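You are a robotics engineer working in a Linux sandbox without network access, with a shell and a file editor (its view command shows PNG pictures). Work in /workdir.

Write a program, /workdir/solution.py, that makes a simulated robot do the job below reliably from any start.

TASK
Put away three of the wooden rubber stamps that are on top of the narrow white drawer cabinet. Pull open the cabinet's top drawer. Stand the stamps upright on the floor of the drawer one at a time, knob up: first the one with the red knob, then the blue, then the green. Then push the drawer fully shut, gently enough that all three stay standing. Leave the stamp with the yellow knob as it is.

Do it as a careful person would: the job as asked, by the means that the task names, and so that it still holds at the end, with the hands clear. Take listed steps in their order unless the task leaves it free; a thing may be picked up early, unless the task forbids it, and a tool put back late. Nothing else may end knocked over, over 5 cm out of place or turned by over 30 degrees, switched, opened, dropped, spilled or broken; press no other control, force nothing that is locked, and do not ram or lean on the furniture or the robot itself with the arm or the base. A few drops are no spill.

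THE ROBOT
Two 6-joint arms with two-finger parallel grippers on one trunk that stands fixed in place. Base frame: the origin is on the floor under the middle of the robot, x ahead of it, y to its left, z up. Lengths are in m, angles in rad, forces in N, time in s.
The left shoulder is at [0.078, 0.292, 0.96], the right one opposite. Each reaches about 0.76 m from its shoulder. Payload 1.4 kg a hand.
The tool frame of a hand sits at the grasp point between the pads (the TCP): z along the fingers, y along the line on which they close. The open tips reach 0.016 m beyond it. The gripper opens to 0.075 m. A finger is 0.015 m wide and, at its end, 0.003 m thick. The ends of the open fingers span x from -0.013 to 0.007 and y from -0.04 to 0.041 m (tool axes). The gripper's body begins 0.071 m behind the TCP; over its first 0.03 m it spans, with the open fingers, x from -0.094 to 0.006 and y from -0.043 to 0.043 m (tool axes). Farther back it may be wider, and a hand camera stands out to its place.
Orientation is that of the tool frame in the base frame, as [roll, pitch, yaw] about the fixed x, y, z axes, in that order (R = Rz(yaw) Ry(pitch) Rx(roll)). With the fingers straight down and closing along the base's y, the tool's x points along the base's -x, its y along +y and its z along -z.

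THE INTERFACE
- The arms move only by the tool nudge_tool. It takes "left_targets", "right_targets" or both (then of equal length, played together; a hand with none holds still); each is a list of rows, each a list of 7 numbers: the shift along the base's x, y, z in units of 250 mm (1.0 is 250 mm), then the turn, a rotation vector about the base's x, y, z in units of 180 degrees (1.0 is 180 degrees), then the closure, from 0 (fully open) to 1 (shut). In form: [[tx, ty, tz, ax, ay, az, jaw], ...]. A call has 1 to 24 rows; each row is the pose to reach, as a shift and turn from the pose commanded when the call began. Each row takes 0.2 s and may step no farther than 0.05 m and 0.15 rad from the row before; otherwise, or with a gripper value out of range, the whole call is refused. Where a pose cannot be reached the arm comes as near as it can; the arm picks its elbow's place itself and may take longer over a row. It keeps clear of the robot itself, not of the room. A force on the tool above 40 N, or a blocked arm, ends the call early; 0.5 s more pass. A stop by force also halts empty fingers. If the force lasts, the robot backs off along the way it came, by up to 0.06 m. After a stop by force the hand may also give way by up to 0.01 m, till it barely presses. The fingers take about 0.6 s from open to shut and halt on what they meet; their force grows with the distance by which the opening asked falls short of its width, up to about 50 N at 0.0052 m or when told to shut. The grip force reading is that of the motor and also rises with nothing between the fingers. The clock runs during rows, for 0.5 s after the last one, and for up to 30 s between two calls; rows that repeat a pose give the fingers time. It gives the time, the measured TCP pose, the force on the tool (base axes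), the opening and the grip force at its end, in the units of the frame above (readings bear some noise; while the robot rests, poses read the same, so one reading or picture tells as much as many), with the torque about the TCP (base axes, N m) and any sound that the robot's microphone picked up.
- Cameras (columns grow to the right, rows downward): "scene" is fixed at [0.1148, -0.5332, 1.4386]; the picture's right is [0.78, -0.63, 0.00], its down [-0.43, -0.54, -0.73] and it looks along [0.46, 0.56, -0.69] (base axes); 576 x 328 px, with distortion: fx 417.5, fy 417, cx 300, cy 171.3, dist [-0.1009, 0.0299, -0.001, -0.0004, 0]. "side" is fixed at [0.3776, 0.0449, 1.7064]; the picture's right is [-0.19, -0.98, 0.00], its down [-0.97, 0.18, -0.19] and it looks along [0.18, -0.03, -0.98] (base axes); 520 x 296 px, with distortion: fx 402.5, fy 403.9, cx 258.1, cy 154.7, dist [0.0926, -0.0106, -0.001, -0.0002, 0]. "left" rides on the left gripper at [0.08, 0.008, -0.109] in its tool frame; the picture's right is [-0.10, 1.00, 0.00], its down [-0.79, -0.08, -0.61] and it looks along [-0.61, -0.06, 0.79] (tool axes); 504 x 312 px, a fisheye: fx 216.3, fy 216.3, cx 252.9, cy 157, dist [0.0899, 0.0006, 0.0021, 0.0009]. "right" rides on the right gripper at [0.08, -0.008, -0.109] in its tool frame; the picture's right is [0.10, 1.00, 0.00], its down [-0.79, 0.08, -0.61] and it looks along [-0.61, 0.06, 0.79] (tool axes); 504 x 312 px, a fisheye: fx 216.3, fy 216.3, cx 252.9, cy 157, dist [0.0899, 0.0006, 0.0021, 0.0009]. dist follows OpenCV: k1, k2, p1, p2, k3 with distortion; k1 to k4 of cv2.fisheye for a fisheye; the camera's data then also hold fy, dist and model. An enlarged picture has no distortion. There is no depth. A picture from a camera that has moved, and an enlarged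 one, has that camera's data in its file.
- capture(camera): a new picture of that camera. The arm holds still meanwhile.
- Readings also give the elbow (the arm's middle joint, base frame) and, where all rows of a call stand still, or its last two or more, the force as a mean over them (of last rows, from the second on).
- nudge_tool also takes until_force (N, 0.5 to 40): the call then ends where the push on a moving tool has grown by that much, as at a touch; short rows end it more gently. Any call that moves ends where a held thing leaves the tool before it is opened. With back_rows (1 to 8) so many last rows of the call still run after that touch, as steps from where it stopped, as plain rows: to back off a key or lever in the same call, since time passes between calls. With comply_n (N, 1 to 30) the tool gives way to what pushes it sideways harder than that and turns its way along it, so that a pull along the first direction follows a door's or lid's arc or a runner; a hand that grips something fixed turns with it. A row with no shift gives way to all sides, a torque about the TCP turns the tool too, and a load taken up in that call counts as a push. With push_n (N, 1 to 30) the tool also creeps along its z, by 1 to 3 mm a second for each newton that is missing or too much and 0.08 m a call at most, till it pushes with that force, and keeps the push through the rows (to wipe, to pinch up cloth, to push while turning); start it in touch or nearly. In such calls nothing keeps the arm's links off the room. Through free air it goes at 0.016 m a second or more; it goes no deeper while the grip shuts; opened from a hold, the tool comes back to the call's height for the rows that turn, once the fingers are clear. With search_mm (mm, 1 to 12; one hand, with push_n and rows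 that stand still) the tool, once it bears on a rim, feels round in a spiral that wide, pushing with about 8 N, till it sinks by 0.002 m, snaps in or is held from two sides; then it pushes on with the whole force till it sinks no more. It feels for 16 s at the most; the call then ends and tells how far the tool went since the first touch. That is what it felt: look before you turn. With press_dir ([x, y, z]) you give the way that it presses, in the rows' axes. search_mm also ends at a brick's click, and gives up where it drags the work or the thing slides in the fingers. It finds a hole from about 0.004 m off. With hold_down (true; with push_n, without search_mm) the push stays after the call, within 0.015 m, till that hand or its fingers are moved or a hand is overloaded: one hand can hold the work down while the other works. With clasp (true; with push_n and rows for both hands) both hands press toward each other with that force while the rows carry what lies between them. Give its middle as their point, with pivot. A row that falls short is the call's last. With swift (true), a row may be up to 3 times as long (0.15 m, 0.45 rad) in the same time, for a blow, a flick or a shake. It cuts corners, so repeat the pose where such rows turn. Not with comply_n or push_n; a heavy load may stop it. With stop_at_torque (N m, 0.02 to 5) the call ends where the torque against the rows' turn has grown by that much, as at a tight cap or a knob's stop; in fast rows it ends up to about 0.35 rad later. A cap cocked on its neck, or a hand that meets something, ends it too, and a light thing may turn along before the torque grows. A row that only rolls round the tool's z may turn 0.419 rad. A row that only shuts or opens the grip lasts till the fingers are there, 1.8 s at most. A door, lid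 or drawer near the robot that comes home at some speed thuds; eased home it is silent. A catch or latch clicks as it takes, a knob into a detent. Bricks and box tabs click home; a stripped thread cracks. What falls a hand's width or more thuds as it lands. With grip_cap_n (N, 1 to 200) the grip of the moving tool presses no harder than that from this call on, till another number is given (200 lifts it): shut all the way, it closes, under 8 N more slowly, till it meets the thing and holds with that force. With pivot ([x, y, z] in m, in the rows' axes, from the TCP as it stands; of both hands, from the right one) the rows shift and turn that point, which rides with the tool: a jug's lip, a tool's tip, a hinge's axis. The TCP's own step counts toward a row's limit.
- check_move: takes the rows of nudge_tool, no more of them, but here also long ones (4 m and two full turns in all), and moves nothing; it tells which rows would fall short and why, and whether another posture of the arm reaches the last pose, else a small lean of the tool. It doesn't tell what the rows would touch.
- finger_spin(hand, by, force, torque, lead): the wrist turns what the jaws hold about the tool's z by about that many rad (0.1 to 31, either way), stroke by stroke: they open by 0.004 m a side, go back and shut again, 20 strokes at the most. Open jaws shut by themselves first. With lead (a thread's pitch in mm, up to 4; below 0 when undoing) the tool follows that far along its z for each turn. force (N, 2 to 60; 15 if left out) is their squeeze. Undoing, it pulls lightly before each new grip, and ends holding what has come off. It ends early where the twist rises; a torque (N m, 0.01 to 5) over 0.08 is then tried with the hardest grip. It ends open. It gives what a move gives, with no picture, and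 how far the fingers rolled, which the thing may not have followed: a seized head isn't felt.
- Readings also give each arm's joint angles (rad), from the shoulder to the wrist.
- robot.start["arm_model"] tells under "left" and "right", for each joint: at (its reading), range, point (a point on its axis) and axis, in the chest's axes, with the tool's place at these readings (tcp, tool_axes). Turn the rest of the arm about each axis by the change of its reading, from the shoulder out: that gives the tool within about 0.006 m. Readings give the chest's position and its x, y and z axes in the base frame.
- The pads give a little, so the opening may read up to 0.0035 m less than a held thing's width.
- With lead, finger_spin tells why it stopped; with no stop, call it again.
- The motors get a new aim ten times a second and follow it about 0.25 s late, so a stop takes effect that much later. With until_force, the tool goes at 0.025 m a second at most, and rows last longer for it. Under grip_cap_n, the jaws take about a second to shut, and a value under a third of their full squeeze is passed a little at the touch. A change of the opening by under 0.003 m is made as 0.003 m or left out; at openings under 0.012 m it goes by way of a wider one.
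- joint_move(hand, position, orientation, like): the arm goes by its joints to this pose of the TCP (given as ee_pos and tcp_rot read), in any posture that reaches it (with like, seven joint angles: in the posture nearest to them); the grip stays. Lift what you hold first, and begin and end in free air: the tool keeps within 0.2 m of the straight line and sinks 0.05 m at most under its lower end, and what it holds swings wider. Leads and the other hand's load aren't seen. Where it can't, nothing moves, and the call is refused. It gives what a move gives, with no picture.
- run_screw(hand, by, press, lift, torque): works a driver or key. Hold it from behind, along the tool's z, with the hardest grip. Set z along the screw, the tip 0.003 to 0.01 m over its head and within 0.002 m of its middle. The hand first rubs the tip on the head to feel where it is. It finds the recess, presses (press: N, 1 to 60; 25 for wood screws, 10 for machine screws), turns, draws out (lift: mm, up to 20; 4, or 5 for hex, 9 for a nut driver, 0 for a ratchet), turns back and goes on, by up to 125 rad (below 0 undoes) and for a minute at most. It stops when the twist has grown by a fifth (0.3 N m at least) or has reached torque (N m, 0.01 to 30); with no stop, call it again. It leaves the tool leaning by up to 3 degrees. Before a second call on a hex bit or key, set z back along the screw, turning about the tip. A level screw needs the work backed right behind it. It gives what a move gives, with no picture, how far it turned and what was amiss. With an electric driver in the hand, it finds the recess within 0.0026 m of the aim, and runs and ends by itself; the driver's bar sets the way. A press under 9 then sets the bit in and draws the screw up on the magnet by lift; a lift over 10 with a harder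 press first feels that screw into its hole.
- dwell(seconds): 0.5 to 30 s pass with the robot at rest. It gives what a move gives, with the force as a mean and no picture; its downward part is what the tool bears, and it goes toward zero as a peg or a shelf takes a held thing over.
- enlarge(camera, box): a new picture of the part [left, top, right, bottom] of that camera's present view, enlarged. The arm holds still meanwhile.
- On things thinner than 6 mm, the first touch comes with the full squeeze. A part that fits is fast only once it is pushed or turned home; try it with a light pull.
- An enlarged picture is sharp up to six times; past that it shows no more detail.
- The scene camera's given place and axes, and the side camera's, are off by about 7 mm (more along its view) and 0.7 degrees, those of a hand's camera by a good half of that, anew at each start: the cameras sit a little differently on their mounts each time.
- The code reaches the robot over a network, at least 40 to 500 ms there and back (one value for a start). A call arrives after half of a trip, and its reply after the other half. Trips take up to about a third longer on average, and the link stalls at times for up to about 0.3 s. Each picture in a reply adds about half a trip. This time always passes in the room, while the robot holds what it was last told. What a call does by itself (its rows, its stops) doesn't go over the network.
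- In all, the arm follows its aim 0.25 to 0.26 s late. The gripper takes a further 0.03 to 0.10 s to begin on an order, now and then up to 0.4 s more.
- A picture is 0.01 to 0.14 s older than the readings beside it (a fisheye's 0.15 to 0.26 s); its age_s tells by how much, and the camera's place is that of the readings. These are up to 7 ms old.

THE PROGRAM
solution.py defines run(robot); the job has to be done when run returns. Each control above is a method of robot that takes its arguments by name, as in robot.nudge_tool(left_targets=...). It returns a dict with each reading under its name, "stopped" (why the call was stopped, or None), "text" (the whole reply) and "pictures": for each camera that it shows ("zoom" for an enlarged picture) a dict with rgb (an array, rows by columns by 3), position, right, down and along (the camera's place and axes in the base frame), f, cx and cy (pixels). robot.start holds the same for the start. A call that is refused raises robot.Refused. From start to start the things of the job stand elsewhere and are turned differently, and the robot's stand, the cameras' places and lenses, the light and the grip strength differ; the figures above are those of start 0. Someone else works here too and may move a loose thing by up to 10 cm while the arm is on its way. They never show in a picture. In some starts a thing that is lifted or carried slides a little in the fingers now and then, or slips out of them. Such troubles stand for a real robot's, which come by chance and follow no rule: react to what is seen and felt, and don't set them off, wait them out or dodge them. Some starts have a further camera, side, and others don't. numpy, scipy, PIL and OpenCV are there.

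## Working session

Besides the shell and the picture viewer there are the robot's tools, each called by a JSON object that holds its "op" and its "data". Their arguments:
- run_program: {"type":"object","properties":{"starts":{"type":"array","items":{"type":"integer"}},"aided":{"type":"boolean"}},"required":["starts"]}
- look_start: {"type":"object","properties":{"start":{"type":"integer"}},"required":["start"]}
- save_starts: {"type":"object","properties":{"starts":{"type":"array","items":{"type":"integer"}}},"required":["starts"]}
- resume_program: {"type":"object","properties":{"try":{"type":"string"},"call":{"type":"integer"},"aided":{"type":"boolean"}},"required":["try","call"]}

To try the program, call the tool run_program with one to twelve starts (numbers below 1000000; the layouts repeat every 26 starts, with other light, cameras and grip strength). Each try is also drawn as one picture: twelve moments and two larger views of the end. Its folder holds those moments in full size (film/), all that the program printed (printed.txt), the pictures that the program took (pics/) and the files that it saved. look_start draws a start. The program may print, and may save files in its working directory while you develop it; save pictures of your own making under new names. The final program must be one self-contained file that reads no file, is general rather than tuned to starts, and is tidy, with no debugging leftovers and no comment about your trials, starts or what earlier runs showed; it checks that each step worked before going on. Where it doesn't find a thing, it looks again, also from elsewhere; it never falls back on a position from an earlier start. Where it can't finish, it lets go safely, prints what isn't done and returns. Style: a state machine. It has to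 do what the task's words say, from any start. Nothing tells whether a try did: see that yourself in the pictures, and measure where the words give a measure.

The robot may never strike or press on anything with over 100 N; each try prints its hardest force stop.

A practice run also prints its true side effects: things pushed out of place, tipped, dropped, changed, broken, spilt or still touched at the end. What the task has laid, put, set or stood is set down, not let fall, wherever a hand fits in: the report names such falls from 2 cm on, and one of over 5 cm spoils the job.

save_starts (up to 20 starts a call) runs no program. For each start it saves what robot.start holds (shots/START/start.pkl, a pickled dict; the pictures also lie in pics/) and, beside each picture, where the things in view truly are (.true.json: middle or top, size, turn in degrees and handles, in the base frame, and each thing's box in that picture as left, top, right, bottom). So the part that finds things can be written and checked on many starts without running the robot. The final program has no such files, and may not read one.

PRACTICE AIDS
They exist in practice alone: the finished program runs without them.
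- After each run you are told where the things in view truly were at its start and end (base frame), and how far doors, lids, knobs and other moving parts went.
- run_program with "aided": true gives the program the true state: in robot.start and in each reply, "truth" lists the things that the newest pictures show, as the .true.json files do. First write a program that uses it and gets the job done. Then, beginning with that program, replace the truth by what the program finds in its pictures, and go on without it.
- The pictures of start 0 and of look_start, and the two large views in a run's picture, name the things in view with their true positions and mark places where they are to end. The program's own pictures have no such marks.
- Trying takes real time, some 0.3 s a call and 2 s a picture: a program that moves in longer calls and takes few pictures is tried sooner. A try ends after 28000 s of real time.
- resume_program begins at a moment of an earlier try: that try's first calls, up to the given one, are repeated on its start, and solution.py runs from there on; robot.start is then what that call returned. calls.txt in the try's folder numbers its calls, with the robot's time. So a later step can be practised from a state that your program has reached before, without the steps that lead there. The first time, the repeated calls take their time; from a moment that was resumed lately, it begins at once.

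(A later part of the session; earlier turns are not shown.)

```bash
cd /workdir; cat src/a_head.py src/b_edges.py
```

```text
"""Put the red, blue and green stamps away in the top drawer of the white cabinet.

The joints read a centimetre and several degrees off, so every close move is guided by the
hand cameras: the cabinet's edges tell where the hand truly is, the knobs' outlines where the
stamps are. Places are given in the cabinet's frame unless a name says otherwise: its origin is
the middle of the top's front edge, x leads into the cabinet, y to the left and z up.
"""
from collections import Counter
from contextlib import suppress
from dataclasses import dataclass, replace
from itertools import product

import cv2
import numpy as np
from scipy.optimize import least_squares
from scipy.spatial.transform import Rotation

HANDS = ("left", "right")
SIDE = {"left": 1, "right": -1}
OTHER = {"left": "right", "right": "left"}
ORDER = ("red", "blue", "green")
COLOURS = ORDER + ("yellow",)
UP = np.array([0.0, 0.0, 1.0])

# The cabinet and its top drawer.
HEIGHT, DEPTH, HALF_WIDTH, BOARD = 0.62, 0.40, 0.14, 0.022
FRONT_HALF_WIDTH, FRONT_THICK, FRONT_TOP, FRONT_BOTTOM = 0.1155, 0.018, -0.024, -0.116
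DRAWER_PITCH = 0.095
TRAY_HALF_WIDTH, TRAY_WALL, TRAY_END, TRAY_RIM, TRAY_FLOOR = 0.10, 0.0035, 0.36, -0.0455, -0.104
BAR = np.array([-0.041, 0.0, -0.068])
CATCH_REACH, SHUT_GAP = 0.03, 0.005

# A stamp: its block, the stem and the head of its knob as rings (height above the foot, radius),
# and the knobs' paints (hue, its tolerance, least chroma).
BLOCK_RADIUS, BLOCK_HEIGHT, HEAD_HEIGHT, HEAD_RADIUS = 0.026, 0.018, 0.0455, 0.0103
STEM_RINGS = [(0.018, 0.0066), (0.029, 0.0053)]
HEAD_RINGS = [(0.029, 0.0053), (0.038, 0.0088), (0.045, 0.0105), (0.053, 0.0082), (0.056, 0.004)]
PAINT = {"red": (356, 15, 0.27), "blue": (213, 18, 0.2), "green": (137, 45, 0.13),
         "yellow": (45, 8, 0.37)}

# The gripper.
FULL_OPENING = 0.075
FINGER_OUTLINE = np.array([
    [0.0060, 0.0216, -0.0463], [0.0058, 0.0077, -0.0127], [0.0056, 0.0050, 0.0026],
    [0.0055, 0.0029, 0.0150], [0.0048, 0.0000, 0.0150], [-0.0068, 0.0000, 0.0137],
    [-0.0320, 0.0007, -0.0149]])


# ---------------------------------------------------------------- poses

def unit(v):
    return v / np.maximum(np.linalg.norm(v, axis=-1, keepdims=True), 1e-12)


def turn(rotvec):
    return cv2.Rodrigues(np.asarray(rotvec, float))[0]


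def about(axis, angle):
    """Rotations about x (0), y (1) or z (2), for one angle or an array of them."""
    first, second = (axis + 1) % 3, (axis + 2) % 3
    matrix = np.zeros(np.shape(angle) + (3, 3))
    matrix[..., axis, axis] = 1
    matrix[..., first, first] = matrix[..., second, second] = np.cos(angle)
    matrix[..., second, first], matrix[..., first, second] = np.sin(angle), -np.sin(angle)
    return matrix


def pose(rotation, position):
    frame = np.zeros(np.broadcast_shapes(np.shape(rotation)[:-2], np.shape(position)[:-1]) + (4, 4))
    frame[..., :3, :3], frame[..., :3, 3], frame[..., 3, 3] = rotation, position, 1
    return frame


def inverse(frame):
    return pose(frame[:3, :3].T, -frame[:3, :3].T @ frame[:3, 3])


def apply(frame, points):
    """The points, given in the frame (or in each of many frames), in the outer frame."""
    offset = frame[:3, 3] if frame.ndim == 2 else frame[..., None, :3, 3]
    return np.asarray(points) @ np.swapaxes(frame[..., :3, :3], -1, -2) + offset


def shifted(frame, shift):
    return pose(frame[..., :3, :3], frame[..., :3, 3] + shift)


def stepped(frame, step):
    """The frame shifted by step[:3] and turned about its own origin by step[3:6]."""
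    return pose(turn(step[3:6]) @ frame[..., :3, :3], frame[..., :3, 3] + step[:3])


def step_between(start, end):
    rotvec = Rotation.from_matrix(end[:3, :3] @ start[:3, :3].T).as_rotvec()
    return np.r_[end[:3, 3] - start[:3, 3], rotvec]


def straight(start, end, stride):
    """Poses after `start` up to `end`, at most `stride` metres and three times as many radians apart."""
    step = step_between(start, end)
    count = int(max(np.linalg.norm(step[:3]), np.linalg.norm(step[3:]) / 3) / stride) + 1
    return np.array([stepped(start, step * share) for share in np.arange(1, count + 1) / count])


def spread(metres, degrees):
    return np.diag([metres ** 2] * 3 + [np.radians(degrees) ** 2] * 3)


def combinations(*choices):
    return [axis.ravel() for axis in np.meshgrid(*choices, indexing="ij")]


# ---------------------------------------------------------------- pictures and edges

class Picture:
    """An enlarged, undistorted picture of a hand camera."""

    def __init__(self, data):
        self.rgb = np.asarray(data["rgb"], np.float32)
        self.f = float(data["f"])
        self.centre = np.array([data["cx"], data["cy"]], float)
        self.size = np.array(self.rgb.shape[1::-1])
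        self.log = np.log(cv2.GaussianBlur(self.rgb, (0, 0), 0.7) + 25.0)
        self.hidden = np.zeros(self.rgb.shape[:2], np.uint8)

    def project(self, points):
        return points[..., :2] / np.maximum(points[..., 2:], 1e-3) * self.f + self.centre

    def rays(self, pixels):
        flat = (np.asarray(pixels, float) - self.centre) / self.f
        return unit(np.concatenate([flat, np.ones_like(flat[..., :1])], axis=-1))

    def shows(self, points):
        """Whether these points of the camera's frame are in the picture and not behind the hand."""
        pixels = self.project(points)
        inside = (points[..., 2] > 0.02) & np.all((pixels > 4) & (pixels < self.size - 5), axis=-1)
        at = np.where(inside[..., None], pixels, 0).astype(int)
        return inside & (self.hidden[at[..., 1], at[..., 0]] == 0)

    def hide(self, points):
        hull = cv2.convexHull(np.round(self.project(points)).astype(np.int32))
        cv2.fillConvexPoly(self.hidden, hull, 1)
        cv2.polylines(self.hidden, [hull], True, 1, 7)

    def hide_gripper(self, mount, opening):
        to_camera = inverse(mount)
        for side in (-1, 1):
            finger = finger_points(FINGER_OUTLINE, side, opening)
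            root = finger_points([[0.006, 0.028, -0.07], [-0.09, 0.002, -0.065]], side, opening)
            self.hide(apply(to_camera, finger[1:]))
            self.hide(apply(to_camera, np.vstack([finger[[0, 1, -1]], root])))
        body = [[x, y, z] for x in (0.004, -0.09) for y in (-0.05, 0.05) for z in (-0.064, -0.11)]
        self.hide(apply(to_camera, body))


def finger_points(points, side, opening):
    return np.asarray(points) * [1, side, 1] + [0, side * opening / 2, 0]


def sample(image, pixels):
    flat = np.asarray(pixels, np.float32)
    return cv2.remap(image, flat[..., 0], flat[..., 1], cv2.INTER_LINEAR,
                     borderMode=cv2.BORDER_REPLICATE)


STEP, GROOVE = 0, 1


@dataclass
class Edges:
    """Points on a model's edges: a STEP parts two faces, a GROOVE is a thin dark line."""
    points: np.ndarray
    tangents: np.ndarray
    kinds: np.ndarray
    slides: np.ndarray
    lines: np.ndarray

    @staticmethod
    def along(lines, spacing):
        parts = []
        for number, (start, end, kind, slides) in enumerate(lines):
            start, end = np.array(start, float), np.array(end, float)
            count = max(2, int(np.linalg.norm(end - start) / spacing))
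            points = start + (np.arange(count)[:, None] + 0.5) / count * (end - start)
            parts.append((points, np.tile(unit(end - start), (count, 1)), np.full(count, kind),
                          np.full(count, slides), np.full(count, number)))
        return Edges(*map(np.concatenate, zip(*parts)))

    def subset(self, keep):
        return Edges(self.points[keep], self.tangents[keep], self.kinds[keep], self.slides[keep],
                     self.lines[keep])


def edge_profiles(picture, pixels, normals, kinds, reach):
    """How much each pixel up to `reach` along each normal looks like its edge, from 0 to 1."""
    pad = 7
    offsets = np.arange(-reach - pad, reach + pad + 1.0)
    centres = pixels[:, None] + offsets[:, None] * normals[:, None]
    sideways = (normals[:, ::-1] * [1, -1])[:, None]
    strip = sum(sample(picture.log, centres + k * sideways) for k in (-3, -1.5, 0, 1.5, 3)) / 5

    def at(image, offset):
        return image[:, pad + offset:image.shape[1] - pad + offset]

    grey = strip.mean(axis=2)
    sharp = np.linalg.norm(at(strip, 1) - at(strip, -1), axis=2)
    broad = np.linalg.norm(at(strip, 3) - at(strip, -3), axis=2)
    step = 0.6 * np.minimum(sharp, 0.1 * sharp + broad)
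    groove = np.max([np.minimum(at(grey, w), at(grey, -w)) - at(grey, 0) for w in (2, 4, 6)], axis=0)
    strength = np.maximum(np.where(kinds[:, None] == GROOVE, groove, step), 0)
    warmth = strip[..., 0] - strip[..., 2]
    off_wood = np.clip((0.55 - np.minimum(at(warmth, 4), at(warmth, -4))) / 0.2, 0.2, 1)
    inner = at(centres, 0)
    free = np.all((inner >= 1) & (inner < picture.size - 2), axis=2)
    free &= sample(picture.hidden, inner) == 0
    return strength, np.where(free, off_wood * strength / (strength + 0.035), 0.25)


class EdgeFit:
    """Fits a frame, which carries the camera at `mount`, so that a model's edges meet the picture's.

    The unknowns are the frame's shift, its turn and the drawer's slide.
    """

    def __init__(self, picture, mount, frame, slide, cov, model, slack):
        self.picture, self.mount, self.model, self.slack = picture, mount, model, slack
        self.frame, self.slide = frame, slide
        self.prior, self.cov = cov, cov
        self.change = np.zeros(7)
        self.support = 0.0
        self.count = 0

    def state(self):
        return stepped(self.frame, self.change), self.slide + self.change[6]

    def surprise(self):
        return self.change @ np.linalg.solve(self.prior, self.change)

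    def linearise(self):
        frame, slide = self.state()
        camera = frame @ self.mount
        edges = self.model(camera[:3, 3], slide)
        edges = edges.subset(self.picture.shows(apply(inverse(camera), edges.points)))
        local = apply(inverse(camera), edges.points)
        pixels = self.picture.project(local)
        run = self.picture.project(local + 1e-3 * edges.tangents @ camera[:3, :3]) - pixels
        normals = unit(run)[:, ::-1] * [1, -1]
        scale = self.picture.f / local[:, 2:]
        lean = -np.sum(normals * local[:, :2], axis=1, keepdims=True) / local[:, 2:]
        gain = (scale * np.hstack([normals, lean])) @ camera[:3, :3].T
        jacobian = np.hstack([-gain, np.cross(gain, edges.points - frame[:3, 3]),
                              -gain[:, :1] * edges.slides[:, None]])
        travelled = np.cumsum(np.minimum(np.linalg.norm(np.diff(pixels, axis=0), axis=1), 7))
        keep = np.flatnonzero(np.diff(np.r_[-1, 0, travelled // 7]) > 0)[:len(pixels)]
        return edges.subset(keep), pixels[keep], normals[keep], jacobian[keep], scale[keep, 0]

    def search(self, rng):
        """Anneal a swarm of guesses over the prior, for a start within a pixel or two."""
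        edges, pixels, normals, jacobian, _ = self.linearise()
        if len(pixels) < 12:
            return
        root = np.linalg.cholesky(self.prior)
        gain = jacobian @ root
        typical = np.sqrt(np.mean(np.sum(gain ** 2, axis=1)))
        reach = int(np.clip(3.5 * typical, 8, 110))
        _, likeness = edge_profiles(self.picture, pixels, normals, edges.kinds, reach)
        likeness = likeness.astype(np.float32)
        here = np.linalg.solve(root, self.change)
        swarm = rng.standard_normal((12000, 7)) * 1.2 - here
        swarm[0] = 0
        rows = np.arange(len(pixels))
        curvature = gain.T @ gain / len(pixels)
        for blur in np.geomspace(max(typical / 4, 1.5), 1.0, 9):
            wide = cv2.dilate(likeness, np.ones((1, 2 * int(blur * 0.7) + 1)))
            wide = cv2.GaussianBlur(wide, (0, 1), blur * 0.7)
            columns = np.clip(np.rint(swarm @ gain.T).astype(int) + reach, 0, 2 * reach)
            score = wide[rows, columns].sum(axis=1) - 0.5 * np.sum((swarm + here) ** 2, axis=1)
            best = swarm[np.argsort(-score)[:120]]
            jitter = np.linalg.cholesky(np.linalg.inv(curvature / (0.35 * blur) ** 2 + 6 * np.eye(7)))
            swarm = np.vstack([best, np.repeat(best, 30, axis=0)
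                               + rng.standard_normal((30 * len(best), 7)) @ jitter.T])
        self.change += root @ best[0]

    def refine(self):
        for reach in (5, 4, 3, 3):
            edges, pixels, normals, jacobian, scale = self.linearise()
            self.count = len(pixels)
            if self.count < 12:
                self.support = 0.0
                return
            strength, likeness = edge_profiles(self.picture, pixels, normals, edges.kinds, reach)
            rows = np.arange(self.count)
            nearness = np.exp(-0.5 * (np.arange(-reach, reach + 1) / reach) ** 2)
            peak = np.argmax(strength * nearness, axis=1)
            inner = np.clip(peak, 1, 2 * reach - 1)
            before, top, after = (strength[rows, inner + k] for k in (-1, 0, 1))
            offset = inner - reach + np.clip(
                0.5 * (before - after) / np.minimum(before - 2 * top + after, -1e-6), -1, 1)
            trust = np.clip((likeness[rows, inner] - 0.25) / 0.3, 0, 1) * (peak == inner)
            share = np.minimum(1, 3 / np.bincount(edges.lines)[edges.lines])
            sigma = np.hypot(0.5, self.slack * scale * np.where(edges.kinds == GROOVE, 1.5, 1))
            step = np.zeros(7)
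            for _ in range(6):
                miss = (offset - jacobian @ step) / sigma
                weight = trust * share / sigma ** 2 / (1 + (miss / 1.5) ** 2) ** 2
                information = jacobian.T @ (jacobian * weight[:, None]) + np.linalg.inv(self.prior)
                step = np.linalg.solve(information, jacobian.T @ (weight * offset)
                                       - np.linalg.solve(self.prior, self.change))
            self.change += step
            self.cov = np.linalg.inv(information)
            self.support = float(np.mean(trust * (np.abs(miss) < 2)))
            self.trace = pixels, trust * (np.abs(miss) < 2)

    def run(self):
        rng = np.random.default_rng(0)
        self.search(rng)
        self.search(rng)
        self.refine()
        return self


def blocked(eye, points, boxes):
    """Whether any of the boxes (low corner, high corner) stands between the eye and each point."""
    rays = points - eye
    rays = np.where(np.abs(rays) < 1e-9, 1e-9, rays)
    hit = np.zeros(len(points), bool)
    for low, high in boxes:
        first, last = (np.add(low, 2e-4) - eye) / rays, (np.subtract(high, 2e-4) - eye) / rays
        enter = np.minimum(first, last).max(axis=1)
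        hit |= (enter < np.maximum(first, last).min(axis=1)) & (enter < 1) & (enter > 0)
    return hit


def cabinet_boxes(slide):
    """The solid parts of the cabinet, with the top drawer pulled out by `slide`."""
    inner, outer = HALF_WIDTH - BOARD, TRAY_HALF_WIDTH + TRAY_WALL
    boxes = [((0, -HALF_WIDTH, -BOARD), (DEPTH, HALF_WIDTH, 0)),
             ((0, inner, -HEIGHT), (DEPTH, HALF_WIDTH, 0)),
             ((0, -HALF_WIDTH, -HEIGHT), (DEPTH, -inner, 0)),
             ((0, -HALF_WIDTH, -HEIGHT), (DEPTH, HALF_WIDTH, FRONT_BOTTOM)),
             ((-slide, -FRONT_HALF_WIDTH, FRONT_BOTTOM), (FRONT_THICK - slide, FRONT_HALF_WIDTH, FRONT_TOP)),
             ((-slide, TRAY_HALF_WIDTH, TRAY_FLOOR), (TRAY_END - slide, outer, TRAY_RIM)),
             ((-slide, -outer, TRAY_FLOOR), (TRAY_END - slide, -TRAY_HALF_WIDTH, TRAY_RIM)),
             ((-slide, -outer, TRAY_FLOOR - 0.008), (TRAY_END - slide, outer, TRAY_FLOOR))]
    return boxes


def cabinet_lines(ajar):
    inner, gap = HALF_WIDTH - BOARD, HALF_WIDTH - BOARD - 0.001
    lines = [((0, -HALF_WIDTH, 0), (0, HALF_WIDTH, 0), STEP, 0),
             ((DEPTH, -HALF_WIDTH, 0), (DEPTH, HALF_WIDTH, 0), STEP, 0)]
    for side in (-1, 1):
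        outer = side * HALF_WIDTH
        lines += [((0, outer, 0), (DEPTH, outer, 0), STEP, 0),
                  ((0, side * inner, 0), (DEPTH, side * inner, 0), GROOVE, 0),
                  ((0, outer, 0), (0, outer, -0.55), STEP, 0),
                  ((0, side * gap, FRONT_BOTTOM if ajar else FRONT_TOP), (0, side * gap, -0.5), GROOVE, 0)]
    for level in range(2 if ajar else 1, 4):
        z = -BOARD - level * DRAWER_PITCH
        lines.append(((0, -gap, z), (0, gap, z), GROOVE, 0))
    if not ajar:
        return lines + [((0, -gap, -BOARD), (0, gap, -BOARD), GROOVE, 0)]
    half = FRONT_HALF_WIDTH
    lines += [((0, -inner, -BOARD), (0, inner, -BOARD), STEP, 0),
              ((0, -half, FRONT_TOP), (0, half, FRONT_TOP), STEP, 1),
              ((0, -half, FRONT_BOTTOM), (0, half, FRONT_BOTTOM), STEP, 1),
              ((FRONT_THICK, -half, FRONT_TOP), (FRONT_THICK, half, FRONT_TOP), STEP, 1)]
    for side in (-1, 1):
        rim, foot = side * (TRAY_HALF_WIDTH + TRAY_WALL), side * TRAY_HALF_WIDTH
        lines += [((0, side * inner, -BOARD), (0, side * inner, FRONT_BOTTOM), STEP, 0),
                  ((0, side * half, FRONT_TOP), (0, side * half, FRONT_BOTTOM), STEP, 1),
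                  ((0, side * half, FRONT_TOP), (FRONT_THICK, side * half, FRONT_TOP), STEP, 1),
                  ((FRONT_THICK, rim, TRAY_RIM), (0.28, rim, TRAY_RIM), STEP, 1),
                  ((FRONT_THICK, foot, TRAY_FLOOR), (TRAY_END, foot, TRAY_FLOOR), STEP, 1)]
    return lines


def cabinet_model(ajar):
    edges = Edges.along(cabinet_lines(ajar), 0.004)

    def visible(eye, slide):
        slide = slide if ajar else 0.0
        moved = edges.subset(slice(None))
        moved.points = edges.points - np.outer(edges.slides, [slide, 0, 0])
        return moved.subset(~blocked(eye, moved.points, cabinet_boxes(slide)))
    return visible


def with_slide(cov, sigma):
    full = np.zeros((7, 7))
    full[:6, :6], full[6, 6] = cov, sigma ** 2
    return full


def fit_mount(picture, mount, opening):
    """Where the camera truly sits on the hand, from the outline of the fingers."""
    lines = []
    for side in (-1, 1):
        corners = finger_points(FINGER_OUTLINE, side, opening)
        lines += [(start, end, STEP, 0) for start, end in zip(corners, corners[1:])]
    edges = Edges.along(lines, 0.001)
    return EdgeFit(picture, np.eye(4), mount, 0.0, with_slide(spread(0.004, 0.4), 1e-4),
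                   lambda eye, slide: edges, 0.0001).run()
```

```bash
cd /workdir; cat src/c_knobs.py src/d_arm.py src/e_plan.py
```

```text
# ---------------------------------------------------------------- knobs

@dataclass
class Stamp:
    """The middle of a stamp's knob and the direction from its foot to the knob."""
    head: np.ndarray
    axis: np.ndarray
    match: float = 1.0
    sigma: float = 0.002

    @property
    def foot(self):
        return self.head - HEAD_HEIGHT * self.axis

    @property
    def middle(self):
        return self.head - 0.015 * self.axis

    @property
    def upright(self):
        return self.axis[2] > 0.95

    @property
    def put_away(self):
        return self.upright and self.head[2] < -0.02

    def same_as(self, other):
        return (other is not None and np.linalg.norm(self.head - other.head) < 0.013
                and self.axis @ other.axis > 0.9)


def standing_under(point):
    """A stamp that stands beneath this point: on the top or, before its edge, in the drawer."""
    level = 0.0 if point[0] > 0 and point[2] > 0 else TRAY_FLOOR
    return Stamp(np.array([*point[:2], level + HEAD_HEIGHT]), UP)


COMPASS = about(2, np.arange(36) * np.pi / 18)[:, :, 0]


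def rings(profile, head, axis):
    across = unit(np.cross(axis, UP if abs(axis[2]) < 0.7 else [1.0, 0, 0]))
    circle = COMPASS[::2, :2] @ [across, np.cross(axis, across)]
    return np.vstack([head + (height - HEAD_HEIGHT) * axis + radius * circle
                      for height, radius in profile])


class Paints:
    """Which pixels of a picture show each knob's paint, and which show wood."""

    def __init__(self, picture, camera):
        self.picture, self.camera = picture, camera
        smooth = cv2.GaussianBlur(picture.rgb, (0, 0), 0.8)
        hue = cv2.cvtColor(smooth / 255, cv2.COLOR_RGB2HSV)[..., 0]
        self.value = smooth.max(axis=2)
        chroma = np.ptp(smooth, axis=2) / (self.value + 40)
        self.strengths = {colour: chroma / least * (np.abs((hue - middle + 180) % 360 - 180) < width)
                          for colour, (middle, width, least) in PAINT.items()}
        self.masks = {colour: self.mask(colour, 1.0) for colour in COLOURS}
        self.wood = (np.abs(hue - 30) < 18) & (chroma > 0.15)
        self.covered = (picture.hidden > 0) | np.any([self.masks[colour] for colour in ORDER], axis=0)

    def pixels(self, points):
        return self.picture.project(apply(inverse(self.camera), points))

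    def mask(self, colour, level):
        mask = (self.strengths[colour] > level).astype(np.uint8)
        return cv2.morphologyEx(mask, cv2.MORPH_OPEN, np.ones((3, 3)))

    def blobs(self, colour):
        """The patches of that paint, also as they grow into paler parts where a knob is glossy or dark."""
        others = np.max([self.masks[other] for other in ORDER if other != colour], axis=0)
        unknown = np.maximum(self.picture.hidden, cv2.dilate(others, np.ones((5, 5))))
        unknown[[0, 1, -2, -1], :] = unknown[:, [0, 1, -2, -1]] = 1
        found, explained = [], np.zeros_like(unknown)
        for level in (1.0, 0.7, 0.45) if colour in ORDER else (1.0,):
            mask = self.mask(colour, level)
            for outline in cv2.findContours(mask, cv2.RETR_EXTERNAL, cv2.CHAIN_APPROX_NONE)[0]:
                if 60 < cv2.contourArea(outline) < 12000:
                    patch = cv2.fillPoly(np.zeros_like(mask), [outline], 1) > 0
                    if self.masks[colour][patch].mean() > 0.2 and explained[patch].mean() < 0.85:
                        found.append(Blob(self, mask, outline[:, 0], unknown))
                        explained[patch] = 1
        return [blob for blob in found if len(blob.rim) >= 12]

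    def in_plain_view(self, stamp):
        outline = rings(HEAD_RINGS, stamp.head, stamp.axis)
        return self.picture.shows(apply(inverse(self.camera), outline)).mean() > 0.85

    def block_seen(self, head, axis):
        """From 0 to 1, how well wood shows where this knob's block has to be."""
        core = rings([(height, 0.009) for height in (0.005, 0.011, 0.017)], head, axis)
        core = core[self.picture.shows(apply(inverse(self.camera), core))]
        columns, rows = np.rint(self.pixels(core)).astype(int).T
        free = ~self.covered[rows, columns]
        return min(1.0, (np.sum(self.wood[rows, columns] & free) + 2) / (0.35 * np.sum(free) + 2))


class Blob:
    """A patch of one paint in a picture, to be explained as a knob."""

    def __init__(self, paints, mask, outline, unknown):
        self.paints, self.eye = paints, paints.camera[:3, 3]
        left, top, width, height = cv2.boundingRect(outline)
        pad, self.stride = max(width, height), max(1, max(width, height) // 24)
        columns, rows = combinations(
            np.arange(max(left - pad, 0), min(left + width + pad, mask.shape[1]), self.stride),
            np.arange(max(top - pad, 0), min(top + height + pad, mask.shape[0]), self.stride))
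        known = (unknown[rows, columns] == 0) | (mask[rows, columns] > 0)
        columns, rows = columns[known], rows[known]
        self.around, self.painted = np.c_[columns, rows], mask[rows, columns] > 0
        shade = paints.value[rows, columns] / np.median(paints.value[rows, columns][self.painted])
        self.shaded = ~self.painted & ~paints.wood[rows, columns] & (np.abs(shade - 0.75) < 0.25)
        rim = outline[::max(1, len(outline) // 80)]
        self.rim = rim[unknown[rim[:, 1], rim[:, 0]] == 0]
        self.towards = paints.camera[:3, :3] @ paints.picture.rays(outline.mean(axis=0))

    def outside(self, pixels, head, axis):
        """How far each pixel lies outside the knob's outline."""
        heights = pixels @ COMPASS[:, :2].T
        limits = [np.max(self.paints.pixels(rings(profile, head, axis)) @ COMPASS[:, :2].T, axis=0)
                  for profile in (STEM_RINGS, HEAD_RINGS)]
        return np.minimum(*[np.max(heights - limit, axis=1) for limit in limits])

    def at_height(self, height):
        """Where the line of sight meets a level plane, or None."""
        reach = (height - self.eye[2]) / self.towards[2]
        return self.eye + reach * self.towards if 0.04 < reach < 0.8 else None

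    def fit(self, head, axis, place_sigma, lean):
        """The knob that best explains the outline, from a guess and how far that may be off."""
        def knob(x):
            return head + x[:3] / 1000, turn(x[3:6] / 30) @ axis

        def misses(x):
            rim = (self.outside(self.rim, *knob(x)) - x[6]) / softness
            softened = np.sign(rim) * np.sqrt(np.log1p(rim ** 2) * 16 / len(rim))
            return np.r_[softened, x[:3] / 1000 / place_sigma, x[3:6] / 30 / lean, (x[6] + 0.7) / 0.5]

        x = np.zeros(7)
        for softness in (3.0, 1.0):
            result = least_squares(misses, x, ftol=1e-3, max_nfev=15)
            x = result.x
        head, axis = knob(x)
        inside = self.outside(self.around, head, axis) < x[6] + 0.5
        agreed = np.sum(inside & self.painted) + 0.6 * np.sum(inside & self.shaded)
        overlap = agreed / max(np.sum(inside | self.painted), 1)
        distance = np.linalg.norm(head - self.eye)
        seen = np.sum(inside) * (self.stride * distance / self.paints.picture.f) ** 2 / 4.4e-4
        match = overlap * min(1.0, 0.3 + seen) * (0.75 + 0.25 * self.paints.block_seen(head, axis))
        doubt = np.linalg.inv(result.jac.T @ result.jac)[:2, :2]
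        return Stamp(head, axis, match, np.hypot(np.sqrt(np.trace(doubt)), 5 * distance) / 1000)


def supported(point, level, slide, margin):
    """Whether the point is over the cabinet's top (level 0) or over the drawer's floor."""
    if level == 0:
        return -margin < point[0] < DEPTH + margin and abs(point[1]) < HALF_WIDTH + margin
    return (FRONT_THICK - slide - margin < point[0] < 0.1 and slide > 0.05
            and abs(point[1]) < TRAY_HALF_WIDTH + margin)


def resting_stamp(blobs, slide, may_lie=True):
    """The stamp, standing or lying on the top or in the drawer, that best explains one of the blobs."""
    place_sigma = np.array([0.05, 0.05, 0.0012])
    fits = []
    for lying in (False, True) if may_lie else (False,):
        height = HEAD_RADIUS if lying else HEAD_HEIGHT
        axes = COMPASS[::6] if lying else [UP]
        lean = np.array([0.2, 0.2, 2.0]) if lying else 0.03
        for blob, level in product(blobs, (0.0, TRAY_FLOOR)):
            for axis in axes:
                middle = blob.at_height(level + height - 0.005 * axis[2])
                if middle is None or not supported(middle, level, slide, 0.04):
                    continue
                stamp = blob.fit(middle + 0.005 * axis, axis, place_sigma, lean)
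                resting = abs(stamp.head[2] - level - height) < 0.004
                if resting and supported(stamp.foot, level, slide, 0.006):
                    fits += [stamp] if stamp.upright or blob.paints.in_plain_view(stamp) else []
        if any(stamp.match > 0.82 for stamp in fits):
            break
    best = max(fits, key=lambda stamp: stamp.match + 0.05 * stamp.upright, default=None)
    return best if best is not None and best.match > 0.68 else None


def knob_near(paints, colour, expected, slide):
    """The knob that shows about where it is expected, or None; as expected where the cabinet hides it."""
    eye, lean = paints.camera[:3, 3], 0.03 if expected.upright else 0.15
    if blocked(eye, rings(HEAD_RINGS, expected.head, expected.axis), cabinet_boxes(slide)).mean() > 0.2:
        return expected
    fits = [blob.fit(expected.head, expected.axis, 0.003, lean) for blob in paints.blobs(colour)
            if blob.towards @ unit(expected.head - eye) > 0.985]
    best = max(fits, key=lambda stamp: stamp.match, default=None)
    if best is None or best.match < 0.6 or np.linalg.norm(best.head - expected.head) > 0.009:
        return None
    head = eye + unit(best.head - eye) * np.linalg.norm(expected.head - eye)
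    return replace(expected, head=head, axis=UP if expected.upright else best.axis)


# ---------------------------------------------------------------- the arms

SHOULDER_OUT, FOREARM_BEND = 0.020, 0.2402
LINKS = np.array([0.264, 0.2522, 0.074])
TCP_FROM_WRIST = np.array([0.044, 0.0, 0.1663])
TOOL_AT_ZERO = np.array([[1.0, 0, 0], [0, 0, 1], [0, -1, 0]])


class Arm:
    """The kinematics of one arm in the base frame, for one posture or an array of them."""

    def __init__(self, model, chest):
        self.root = np.add(chest, [*model["point"][0][:2], model["point"][1][2]])
        self.limits = np.array(model["range"])[[0, 1, 3, 4, 5, 6]]

    def skeleton(self, joints):
        """The places of the elbow, the wrist's first joint and the wrist's centre."""
        pitch = np.cumsum(joints[..., 1:4], axis=-1) - [0, FOREARM_BEND, 0]
        out = SHOULDER_OUT + np.cumsum(LINKS * np.sin(pitch), axis=-1)
        up = np.cumsum(LINKS * np.cos(pitch), axis=-1)
        swing = joints[..., :1]
        return self.root + np.stack([out * np.cos(swing), out * np.sin(swing), up], axis=-1)

    def forward(self, joints):
        rotation = (about(2, joints[..., 0]) @ about(1, joints[..., 1:4].sum(axis=-1))
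                    @ about(0, joints[..., 4]) @ about(1, joints[..., 5]) @ TOOL_AT_ZERO)
        return pose(rotation, self.skeleton(joints)[..., 2, :] + rotation @ TCP_FROM_WRIST)

    def solve(self, frames):
        """The joint angles for a pose of the tool, and the reach to spare there."""
        centre = frames[..., :3, 3] - frames[..., :3, :3] @ TCP_FROM_WRIST - self.root
        swing = np.arctan2(centre[..., 1], centre[..., 0])
        wrist = about(2, -swing) @ frames[..., :3, :3] @ TOOL_AT_ZERO.T
        pitch = np.arctan2(wrist[..., 0, 1], wrist[..., 2, 1]) % (2 * np.pi)
        bend = np.arccos(np.clip(wrist[..., 1, 1], -1, 1))
        roll = np.arctan2(wrist[..., 1, 0], -wrist[..., 1, 2])
        out = np.hypot(centre[..., 0], centre[..., 1]) - SHOULDER_OUT - LINKS[2] * np.sin(pitch)
        up = centre[..., 2] - LINKS[2] * np.cos(pitch)
        span = np.hypot(out, up)
        upper, fore = LINKS[:2]
        elbow = np.arccos(np.clip((span ** 2 - upper ** 2 - fore ** 2) / (2 * upper * fore), -1, 1))
        lift = np.arctan2(out, up) - np.arctan2(fore * np.sin(elbow), upper + fore * np.cos(elbow))
        elbow = elbow + FOREARM_BEND
        joints = np.stack([swing, lift, elbow, pitch - lift - elbow, bend, roll], axis=-1)
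        return joints, upper + fore - span

    def leeway(self, joints):
        return np.minimum(joints - self.limits[:, 0], self.limits[:, 1] - joints).min(axis=-1)


class Belief:
    """A Kalman filter on where the cabinet and its drawer are and on how the arms' readings err.

    An arm has an offset in each joint, one at its tool, and a drift that changes as it moves.
    """
    PLACE, SLIDE = slice(0, 4), 4
    JOINTS = {"left": slice(5, 11), "right": slice(23, 29)}
    TOOL = {"left": slice(11, 17), "right": slice(29, 35)}
    DRIFT = {"left": slice(17, 23), "right": slice(35, 41)}
    DRIFT_SPREAD = spread(0.0025, 0.3)

    def __init__(self, arms, readings):
        self.arms = arms
        self.mean = np.zeros(41)
        self.cov = np.zeros((41, 41))
        self.mean[self.PLACE] = 0.6, 0.03, HEIGHT, 0.0
        for hand in HANDS:
            joints, tool, drift = self.JOINTS[hand], self.TOOL[hand], self.DRIFT[hand]
            offsets = np.diag(np.radians([1.5, 3, 4, 5, 2.5, 3]) ** 2)
            lever = self.jacobian(hand, readings[hand])[:3, joints]
            gain = offsets @ lever.T @ np.linalg.inv(lever @ offsets @ lever.T + 0.005 ** 2 * np.eye(3))
            self.cov[joints, joints] = offsets - gain @ lever @ offsets
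            self.cov[tool, tool] = spread(0.0015, 0.4)
            self.cov[drift, drift] = self.DRIFT_SPREAD

    @property
    def slide(self):
        return float(self.mean[self.SLIDE])

    def assume(self, part, value, sigma):
        """Start afresh on one part of the state."""
        index = np.atleast_1d(np.arange(len(self.mean))[part])
        self.mean[index] = value
        self.cov[index, :] = self.cov[:, index] = 0
        self.cov[index, index] = np.square(sigma)

    def cabinet(self, state=None):
        place = (self.mean if state is None else state)[self.PLACE]
        return pose(about(2, place[3]), place[:3])

    def true_pose(self, hand, reading, state=None):
        state = self.mean if state is None else state
        arm = self.arms[hand]
        joints = arm.solve(reading)[0]
        error = arm.forward(joints + state[self.JOINTS[hand]]) @ inverse(arm.forward(joints))
        tool = stepped(np.eye(4), state[self.TOOL[hand]])
        return stepped(inverse(self.cabinet(state)) @ error @ reading @ tool, state[self.DRIFT[hand]])

    def posture(self, hand, frames):
        """The true joint angles that put the hand at these poses, and the reach to spare."""
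        tool = stepped(np.eye(4), self.mean[self.TOOL[hand]])
        undrifted = stepped(frames, -self.mean[self.DRIFT[hand]])
        return self.arms[hand].solve(self.cabinet() @ undrifted @ inverse(tool))

    def reading_for(self, hand, frames):
        return self.arms[hand].forward(self.posture(hand, frames)[0] - self.mean[self.JOINTS[hand]])

    def jacobian(self, hand, reading):
        here = self.true_pose(hand, reading)
        nudged = self.mean + 1e-5 * np.eye(len(self.mean))
        steps = [step_between(here, self.true_pose(hand, reading, state)) for state in nudged]
        return np.vstack([np.transpose(steps) / 1e-5, np.eye(len(self.mean))[self.SLIDE]])

    def doubt(self, hand, reading):
        """The covariance of the hand's pose and the drawer's slide."""
        jacobian = self.jacobian(hand, reading)
        return jacobian @ self.cov @ jacobian.T + 1e-10 * np.eye(7)

    def moved(self, hand, step):
        distance = np.linalg.norm(step[:3]) + 0.15 * np.linalg.norm(step[3:])
        kept, drift = np.exp(-distance / 0.25), self.DRIFT[hand]
        self.mean[drift] *= kept
        self.cov[drift, :] *= kept
        self.cov[:, drift] *= kept
        self.cov[drift, drift] += (1 - kept ** 2) * self.DRIFT_SPREAD

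    def observe(self, hand, reading, frame, slide, cov):
        """Take over a pose and a slide that were fitted with this belief as their prior."""
        jacobian, doubt = self.jacobian(hand, reading), self.doubt(hand, reading)
        gain = self.cov @ jacobian.T @ np.linalg.inv(doubt)
        for _ in range(3):
            miss = np.r_[step_between(self.true_pose(hand, reading), frame), slide - self.slide]
            self.mean = self.mean + gain @ miss
        self.cov = self.cov - gain @ (doubt - cov) @ gain.T
        self.cov = (self.cov + self.cov.T) / 2


# ---------------------------------------------------------------- room to move

# The work table beside the cabinet, the things on it, and the walls.
FURNISHINGS = [((-0.5, 0.185, -0.62), (0.6, 1.0, 0.125)), ((-0.13, 0.205, 0.1), (0.6, 1.0, 0.16)),
               ((0.03, 0.215, 0.1), (0.6, 1.0, 0.26)), ((DEPTH, -1.0, -0.62), (1.0, 1.0, 1.0))]
# The robot's own stand, in the base frame.
STAND = [((-0.3, -0.45, 0.78), (0.168, 0.45, 0.87)), ((-0.3, -0.1, 0.0), (0.08, 0.1, 0.8))]
FINGER_SECTIONS = np.array([
    [0.015, -0.008, 0.003], [0.006, -0.015, 0.005], [-0.005, -0.024, 0.007], [-0.017, -0.035, 0.010],
    [-0.031, -0.051, 0.016], [-0.047, -0.069, 0.022], [-0.065, -0.090, 0.028]])
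HAND_BALLS = np.array(
    [[x, y, z, 0.012] for x in (-0.004, -0.044, -0.084) for y in (-0.04, -0.014, 0.014, 0.04)
     for z in (-0.08, -0.1)]
    + [[-0.044, 0, z, 0.04] for z in (-0.125, -0.165)]
    + [[x, 0, -0.12, 0.01] for x in (0.02, 0.04, 0.06)])
CAMERA_RADIUS = 0.018
# Balls along the forearm and the wrist, as blends of the elbow's and the two wrist joints' places.
LINK_MIX = np.array([[0.75, 0.25, 0], [0.5, 0.5, 0], [0.25, 0.75, 0], [0, 1, 0], [0, 0.5, 0.5]])
LINK_RADIUS = 0.04


def hand_balls(hand, opening):
    """The gripper and its camera as balls (x, y, z, radius) in the tool frame."""
    finger = [point for z, back, thick in FINGER_SECTIONS
              for point in ([0.006, 0, z], [0.006, thick, z], [back / 2, thick / 2, z], [back, 0.002, z])]
    fingers = np.vstack([finger_points(finger, side, opening) for side in (-1, 1)])
    camera = [0.085, 0.008 * SIDE[hand], -0.115, CAMERA_RADIUS]
    return np.vstack([np.c_[fingers, np.zeros(len(fingers))], HAND_BALLS, camera])


def stamp_balls(stamp):
    block = rings([(0.0, BLOCK_RADIUS), (BLOCK_HEIGHT, BLOCK_RADIUS)], stamp.head, stamp.axis)
    return np.vstack([np.c_[block, np.zeros(len(block))], [*stamp.head, HEAD_RADIUS]])


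def box_distance(points, boxes):
    nearest = np.full(points.shape[:-1], np.inf)
    for low, high in boxes:
        beyond = np.maximum(np.subtract(low, points), points - high)
        distance = np.linalg.norm(np.maximum(beyond, 0), axis=-1) + np.minimum(beyond.max(axis=-1), 0)
        nearest = np.minimum(nearest, distance)
    return nearest


def stamp_distance(points, stamp):
    offset = points - stamp.foot
    along = offset @ stamp.axis
    across = np.sqrt(np.maximum(np.sum(offset ** 2, axis=-1) - along ** 2, 0))
    parts = ((BLOCK_RADIUS, BLOCK_HEIGHT), (HEAD_RADIUS, HEAD_HEIGHT + HEAD_RADIUS))
    return np.minimum(*[np.hypot(np.maximum(across - radius, 0),
                                 np.maximum(np.maximum(along - top, -along), 0))
                        for radius, top in parts])


def aim(heading, tilt):
    """The fingers lean forward by `tilt` from straight down, and close on a level line."""
    return about(2, heading) @ about(1, -tilt) @ np.diag([-1.0, 1, -1])


def bar_aim(hand, pitch, lean):
    """The fingers straddle the handle's bar, pitched about it and leaning from the arm's side."""
    side = SIDE[hand]
    across = np.array([[0, side, 0], [side, 0, 0], [0, 0, -1.0]])
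    return about(1, -pitch) @ about(0, -side * lean) @ across


def backed(frames, distance, rise=0.0):
    """The poses drawn back along the fingers, and more steeply with `rise`."""
    return shifted(frames, distance * unit(rise * UP - frames[..., :3, 2]))


def off_bar(frames, distance):
    """The poses drawn back from the handle's bar: along the fingers until they are clear, then upward."""
    along = min(distance, 0.028)
    return shifted(frames, (distance - along) * UP - along * unit(frames[..., :3, 2] * [1, 0, 1]))


class Space:
    """How freely one hand, open by so much and with a stamp in it or none, can take up poses."""

    def __init__(self, belief, hand, opening, stamps, held=None, slide=None):
        self.belief, self.hand, self.stamps = belief, hand, stamps
        self.arm = belief.arms[hand]
        self.balls = hand_balls(hand, opening)
        if held is not None:
            self.balls = np.vstack([self.balls, stamp_balls(held)])
        self.boxes = cabinet_boxes(belief.slide if slide is None else slide) + FURNISHINGS

    def postures(self, frames):
        """The joint angles for these poses, as they truly are and as they read, and the reach to spare."""
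        joints, spare = self.belief.posture(self.hand, frames)
        return np.stack([joints, joints - self.belief.mean[Belief.JOINTS[self.hand]]]), spare

    def ease(self, frames):
        """From 0 (out of reach, or below) to 1, how comfortably the arm takes up each pose."""
        joints, spare = self.postures(frames)
        bend = joints[..., 2].min(axis=0) - FOREARM_BEND
        leeway = self.arm.leeway(joints).min(axis=0)
        reach = np.where(spare > 0, (bend - 0.15) / 0.55, spare * 10 - 0.3)
        return np.minimum(np.minimum(reach, (leeway - 0.04) / 0.25), 1)

    def clearance(self, frames):
        """For each pose, the least distance from the hand or the arm to anything else."""
        joints = self.postures(frames)[0]
        links = LINK_MIX @ self.arm.skeleton(joints)
        bulky = self.balls[self.balls[:, 3] > 0.011]
        to_stand = np.minimum(
            box_distance(links, STAND).min(axis=-1) - LINK_RADIUS,
            np.min(box_distance(apply(self.arm.forward(joints), bulky[:, :3]), STAND) - bulky[:, 3], axis=-1))
        points = np.concatenate([apply(frames, self.balls[:, :3]),
                                 apply(inverse(self.belief.cabinet()), links[0])], axis=-2)
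        distance = box_distance(points, self.boxes)
        for stamp in self.stamps:
            distance = np.minimum(distance, stamp_distance(points, stamp))
        radii = np.r_[self.balls[:, 3], [LINK_RADIUS] * len(LINK_MIX)]
        return np.minimum(np.min(distance - radii, axis=-1), to_stand.min(axis=0))

    def merit(self, paths, roomy):
        """Up to 1 for each path (a row of poses) that is in easy reach and `roomy` clear; below 0 if unfit."""
        ease = self.ease(paths).min(axis=-1)
        room = np.full(ease.shape, -1.0)
        if np.any(ease > 0):
            room[ease > 0] = np.minimum((self.clearance(paths[ease > 0]).min(axis=-1) - 0.002) / roomy, 1)
        worse = np.minimum(ease, room)
        return np.minimum((2 * worse + ease + room) / 4, 1.5 * worse)

    def route(self, start, goal, margin):
        """The corners of a way from `start` to `goal` that keeps `margin` clear where it can, or None."""
        ends = self.clearance(np.array([start, goal]))
        best, least = None, np.inf
        for corners in self.ways(start, goal):
            legs = zip([start] + corners, corners)
            frames = np.vstack([straight(first, last, 0.012) for first, last in legs])
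            places = frames[:, :3, 3]
            length = np.sum(np.linalg.norm(np.diff(np.vstack([start[:3, 3], places]), axis=0), axis=1))
            if length > least or self.ease(frames).min() < min(-0.05, self.ease(start) - 0.05):
                continue
            wanted = np.minimum(margin, np.minimum(
                ends[0] + 0.2 * np.linalg.norm(places - start[:3, 3], axis=1),
                ends[1] + 0.2 * np.linalg.norm(places - goal[:3, 3], axis=1)))
            clearance = self.clearance(frames)
            cost = length + 0.01 * len(corners) + 40 * max(np.max(wanted - clearance), 0)
            if cost < least and clearance.min() > min(0.002, ends.min() - 0.002):
                best, least = corners, cost
        return best

    @staticmethod
    def ways(start, goal):
        yield [goal]
        for back, rise, aside in product((0, 0.04), (0, 0.02, 0.05, 0.09, 0.15, 0.22), (0, -0.04, 0.04)):
            first, last = backed(start, back), goal
            level = max(first[2, 3], last[2, 3]) + rise
            over_first, over_last = (shifted(end, (level - end[2, 3]) * UP) for end in (first, last))
            halfway = stepped(over_first, step_between(over_first, over_last) / 2)
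            corners = [start, first, over_first, *([shifted(halfway, [0, aside, 0])] if aside else []),
                       over_last, goal]
            yield [corner for before, corner in zip(corners, corners[1:])
                   if np.abs(corner - before).max() > 1e-6]
```

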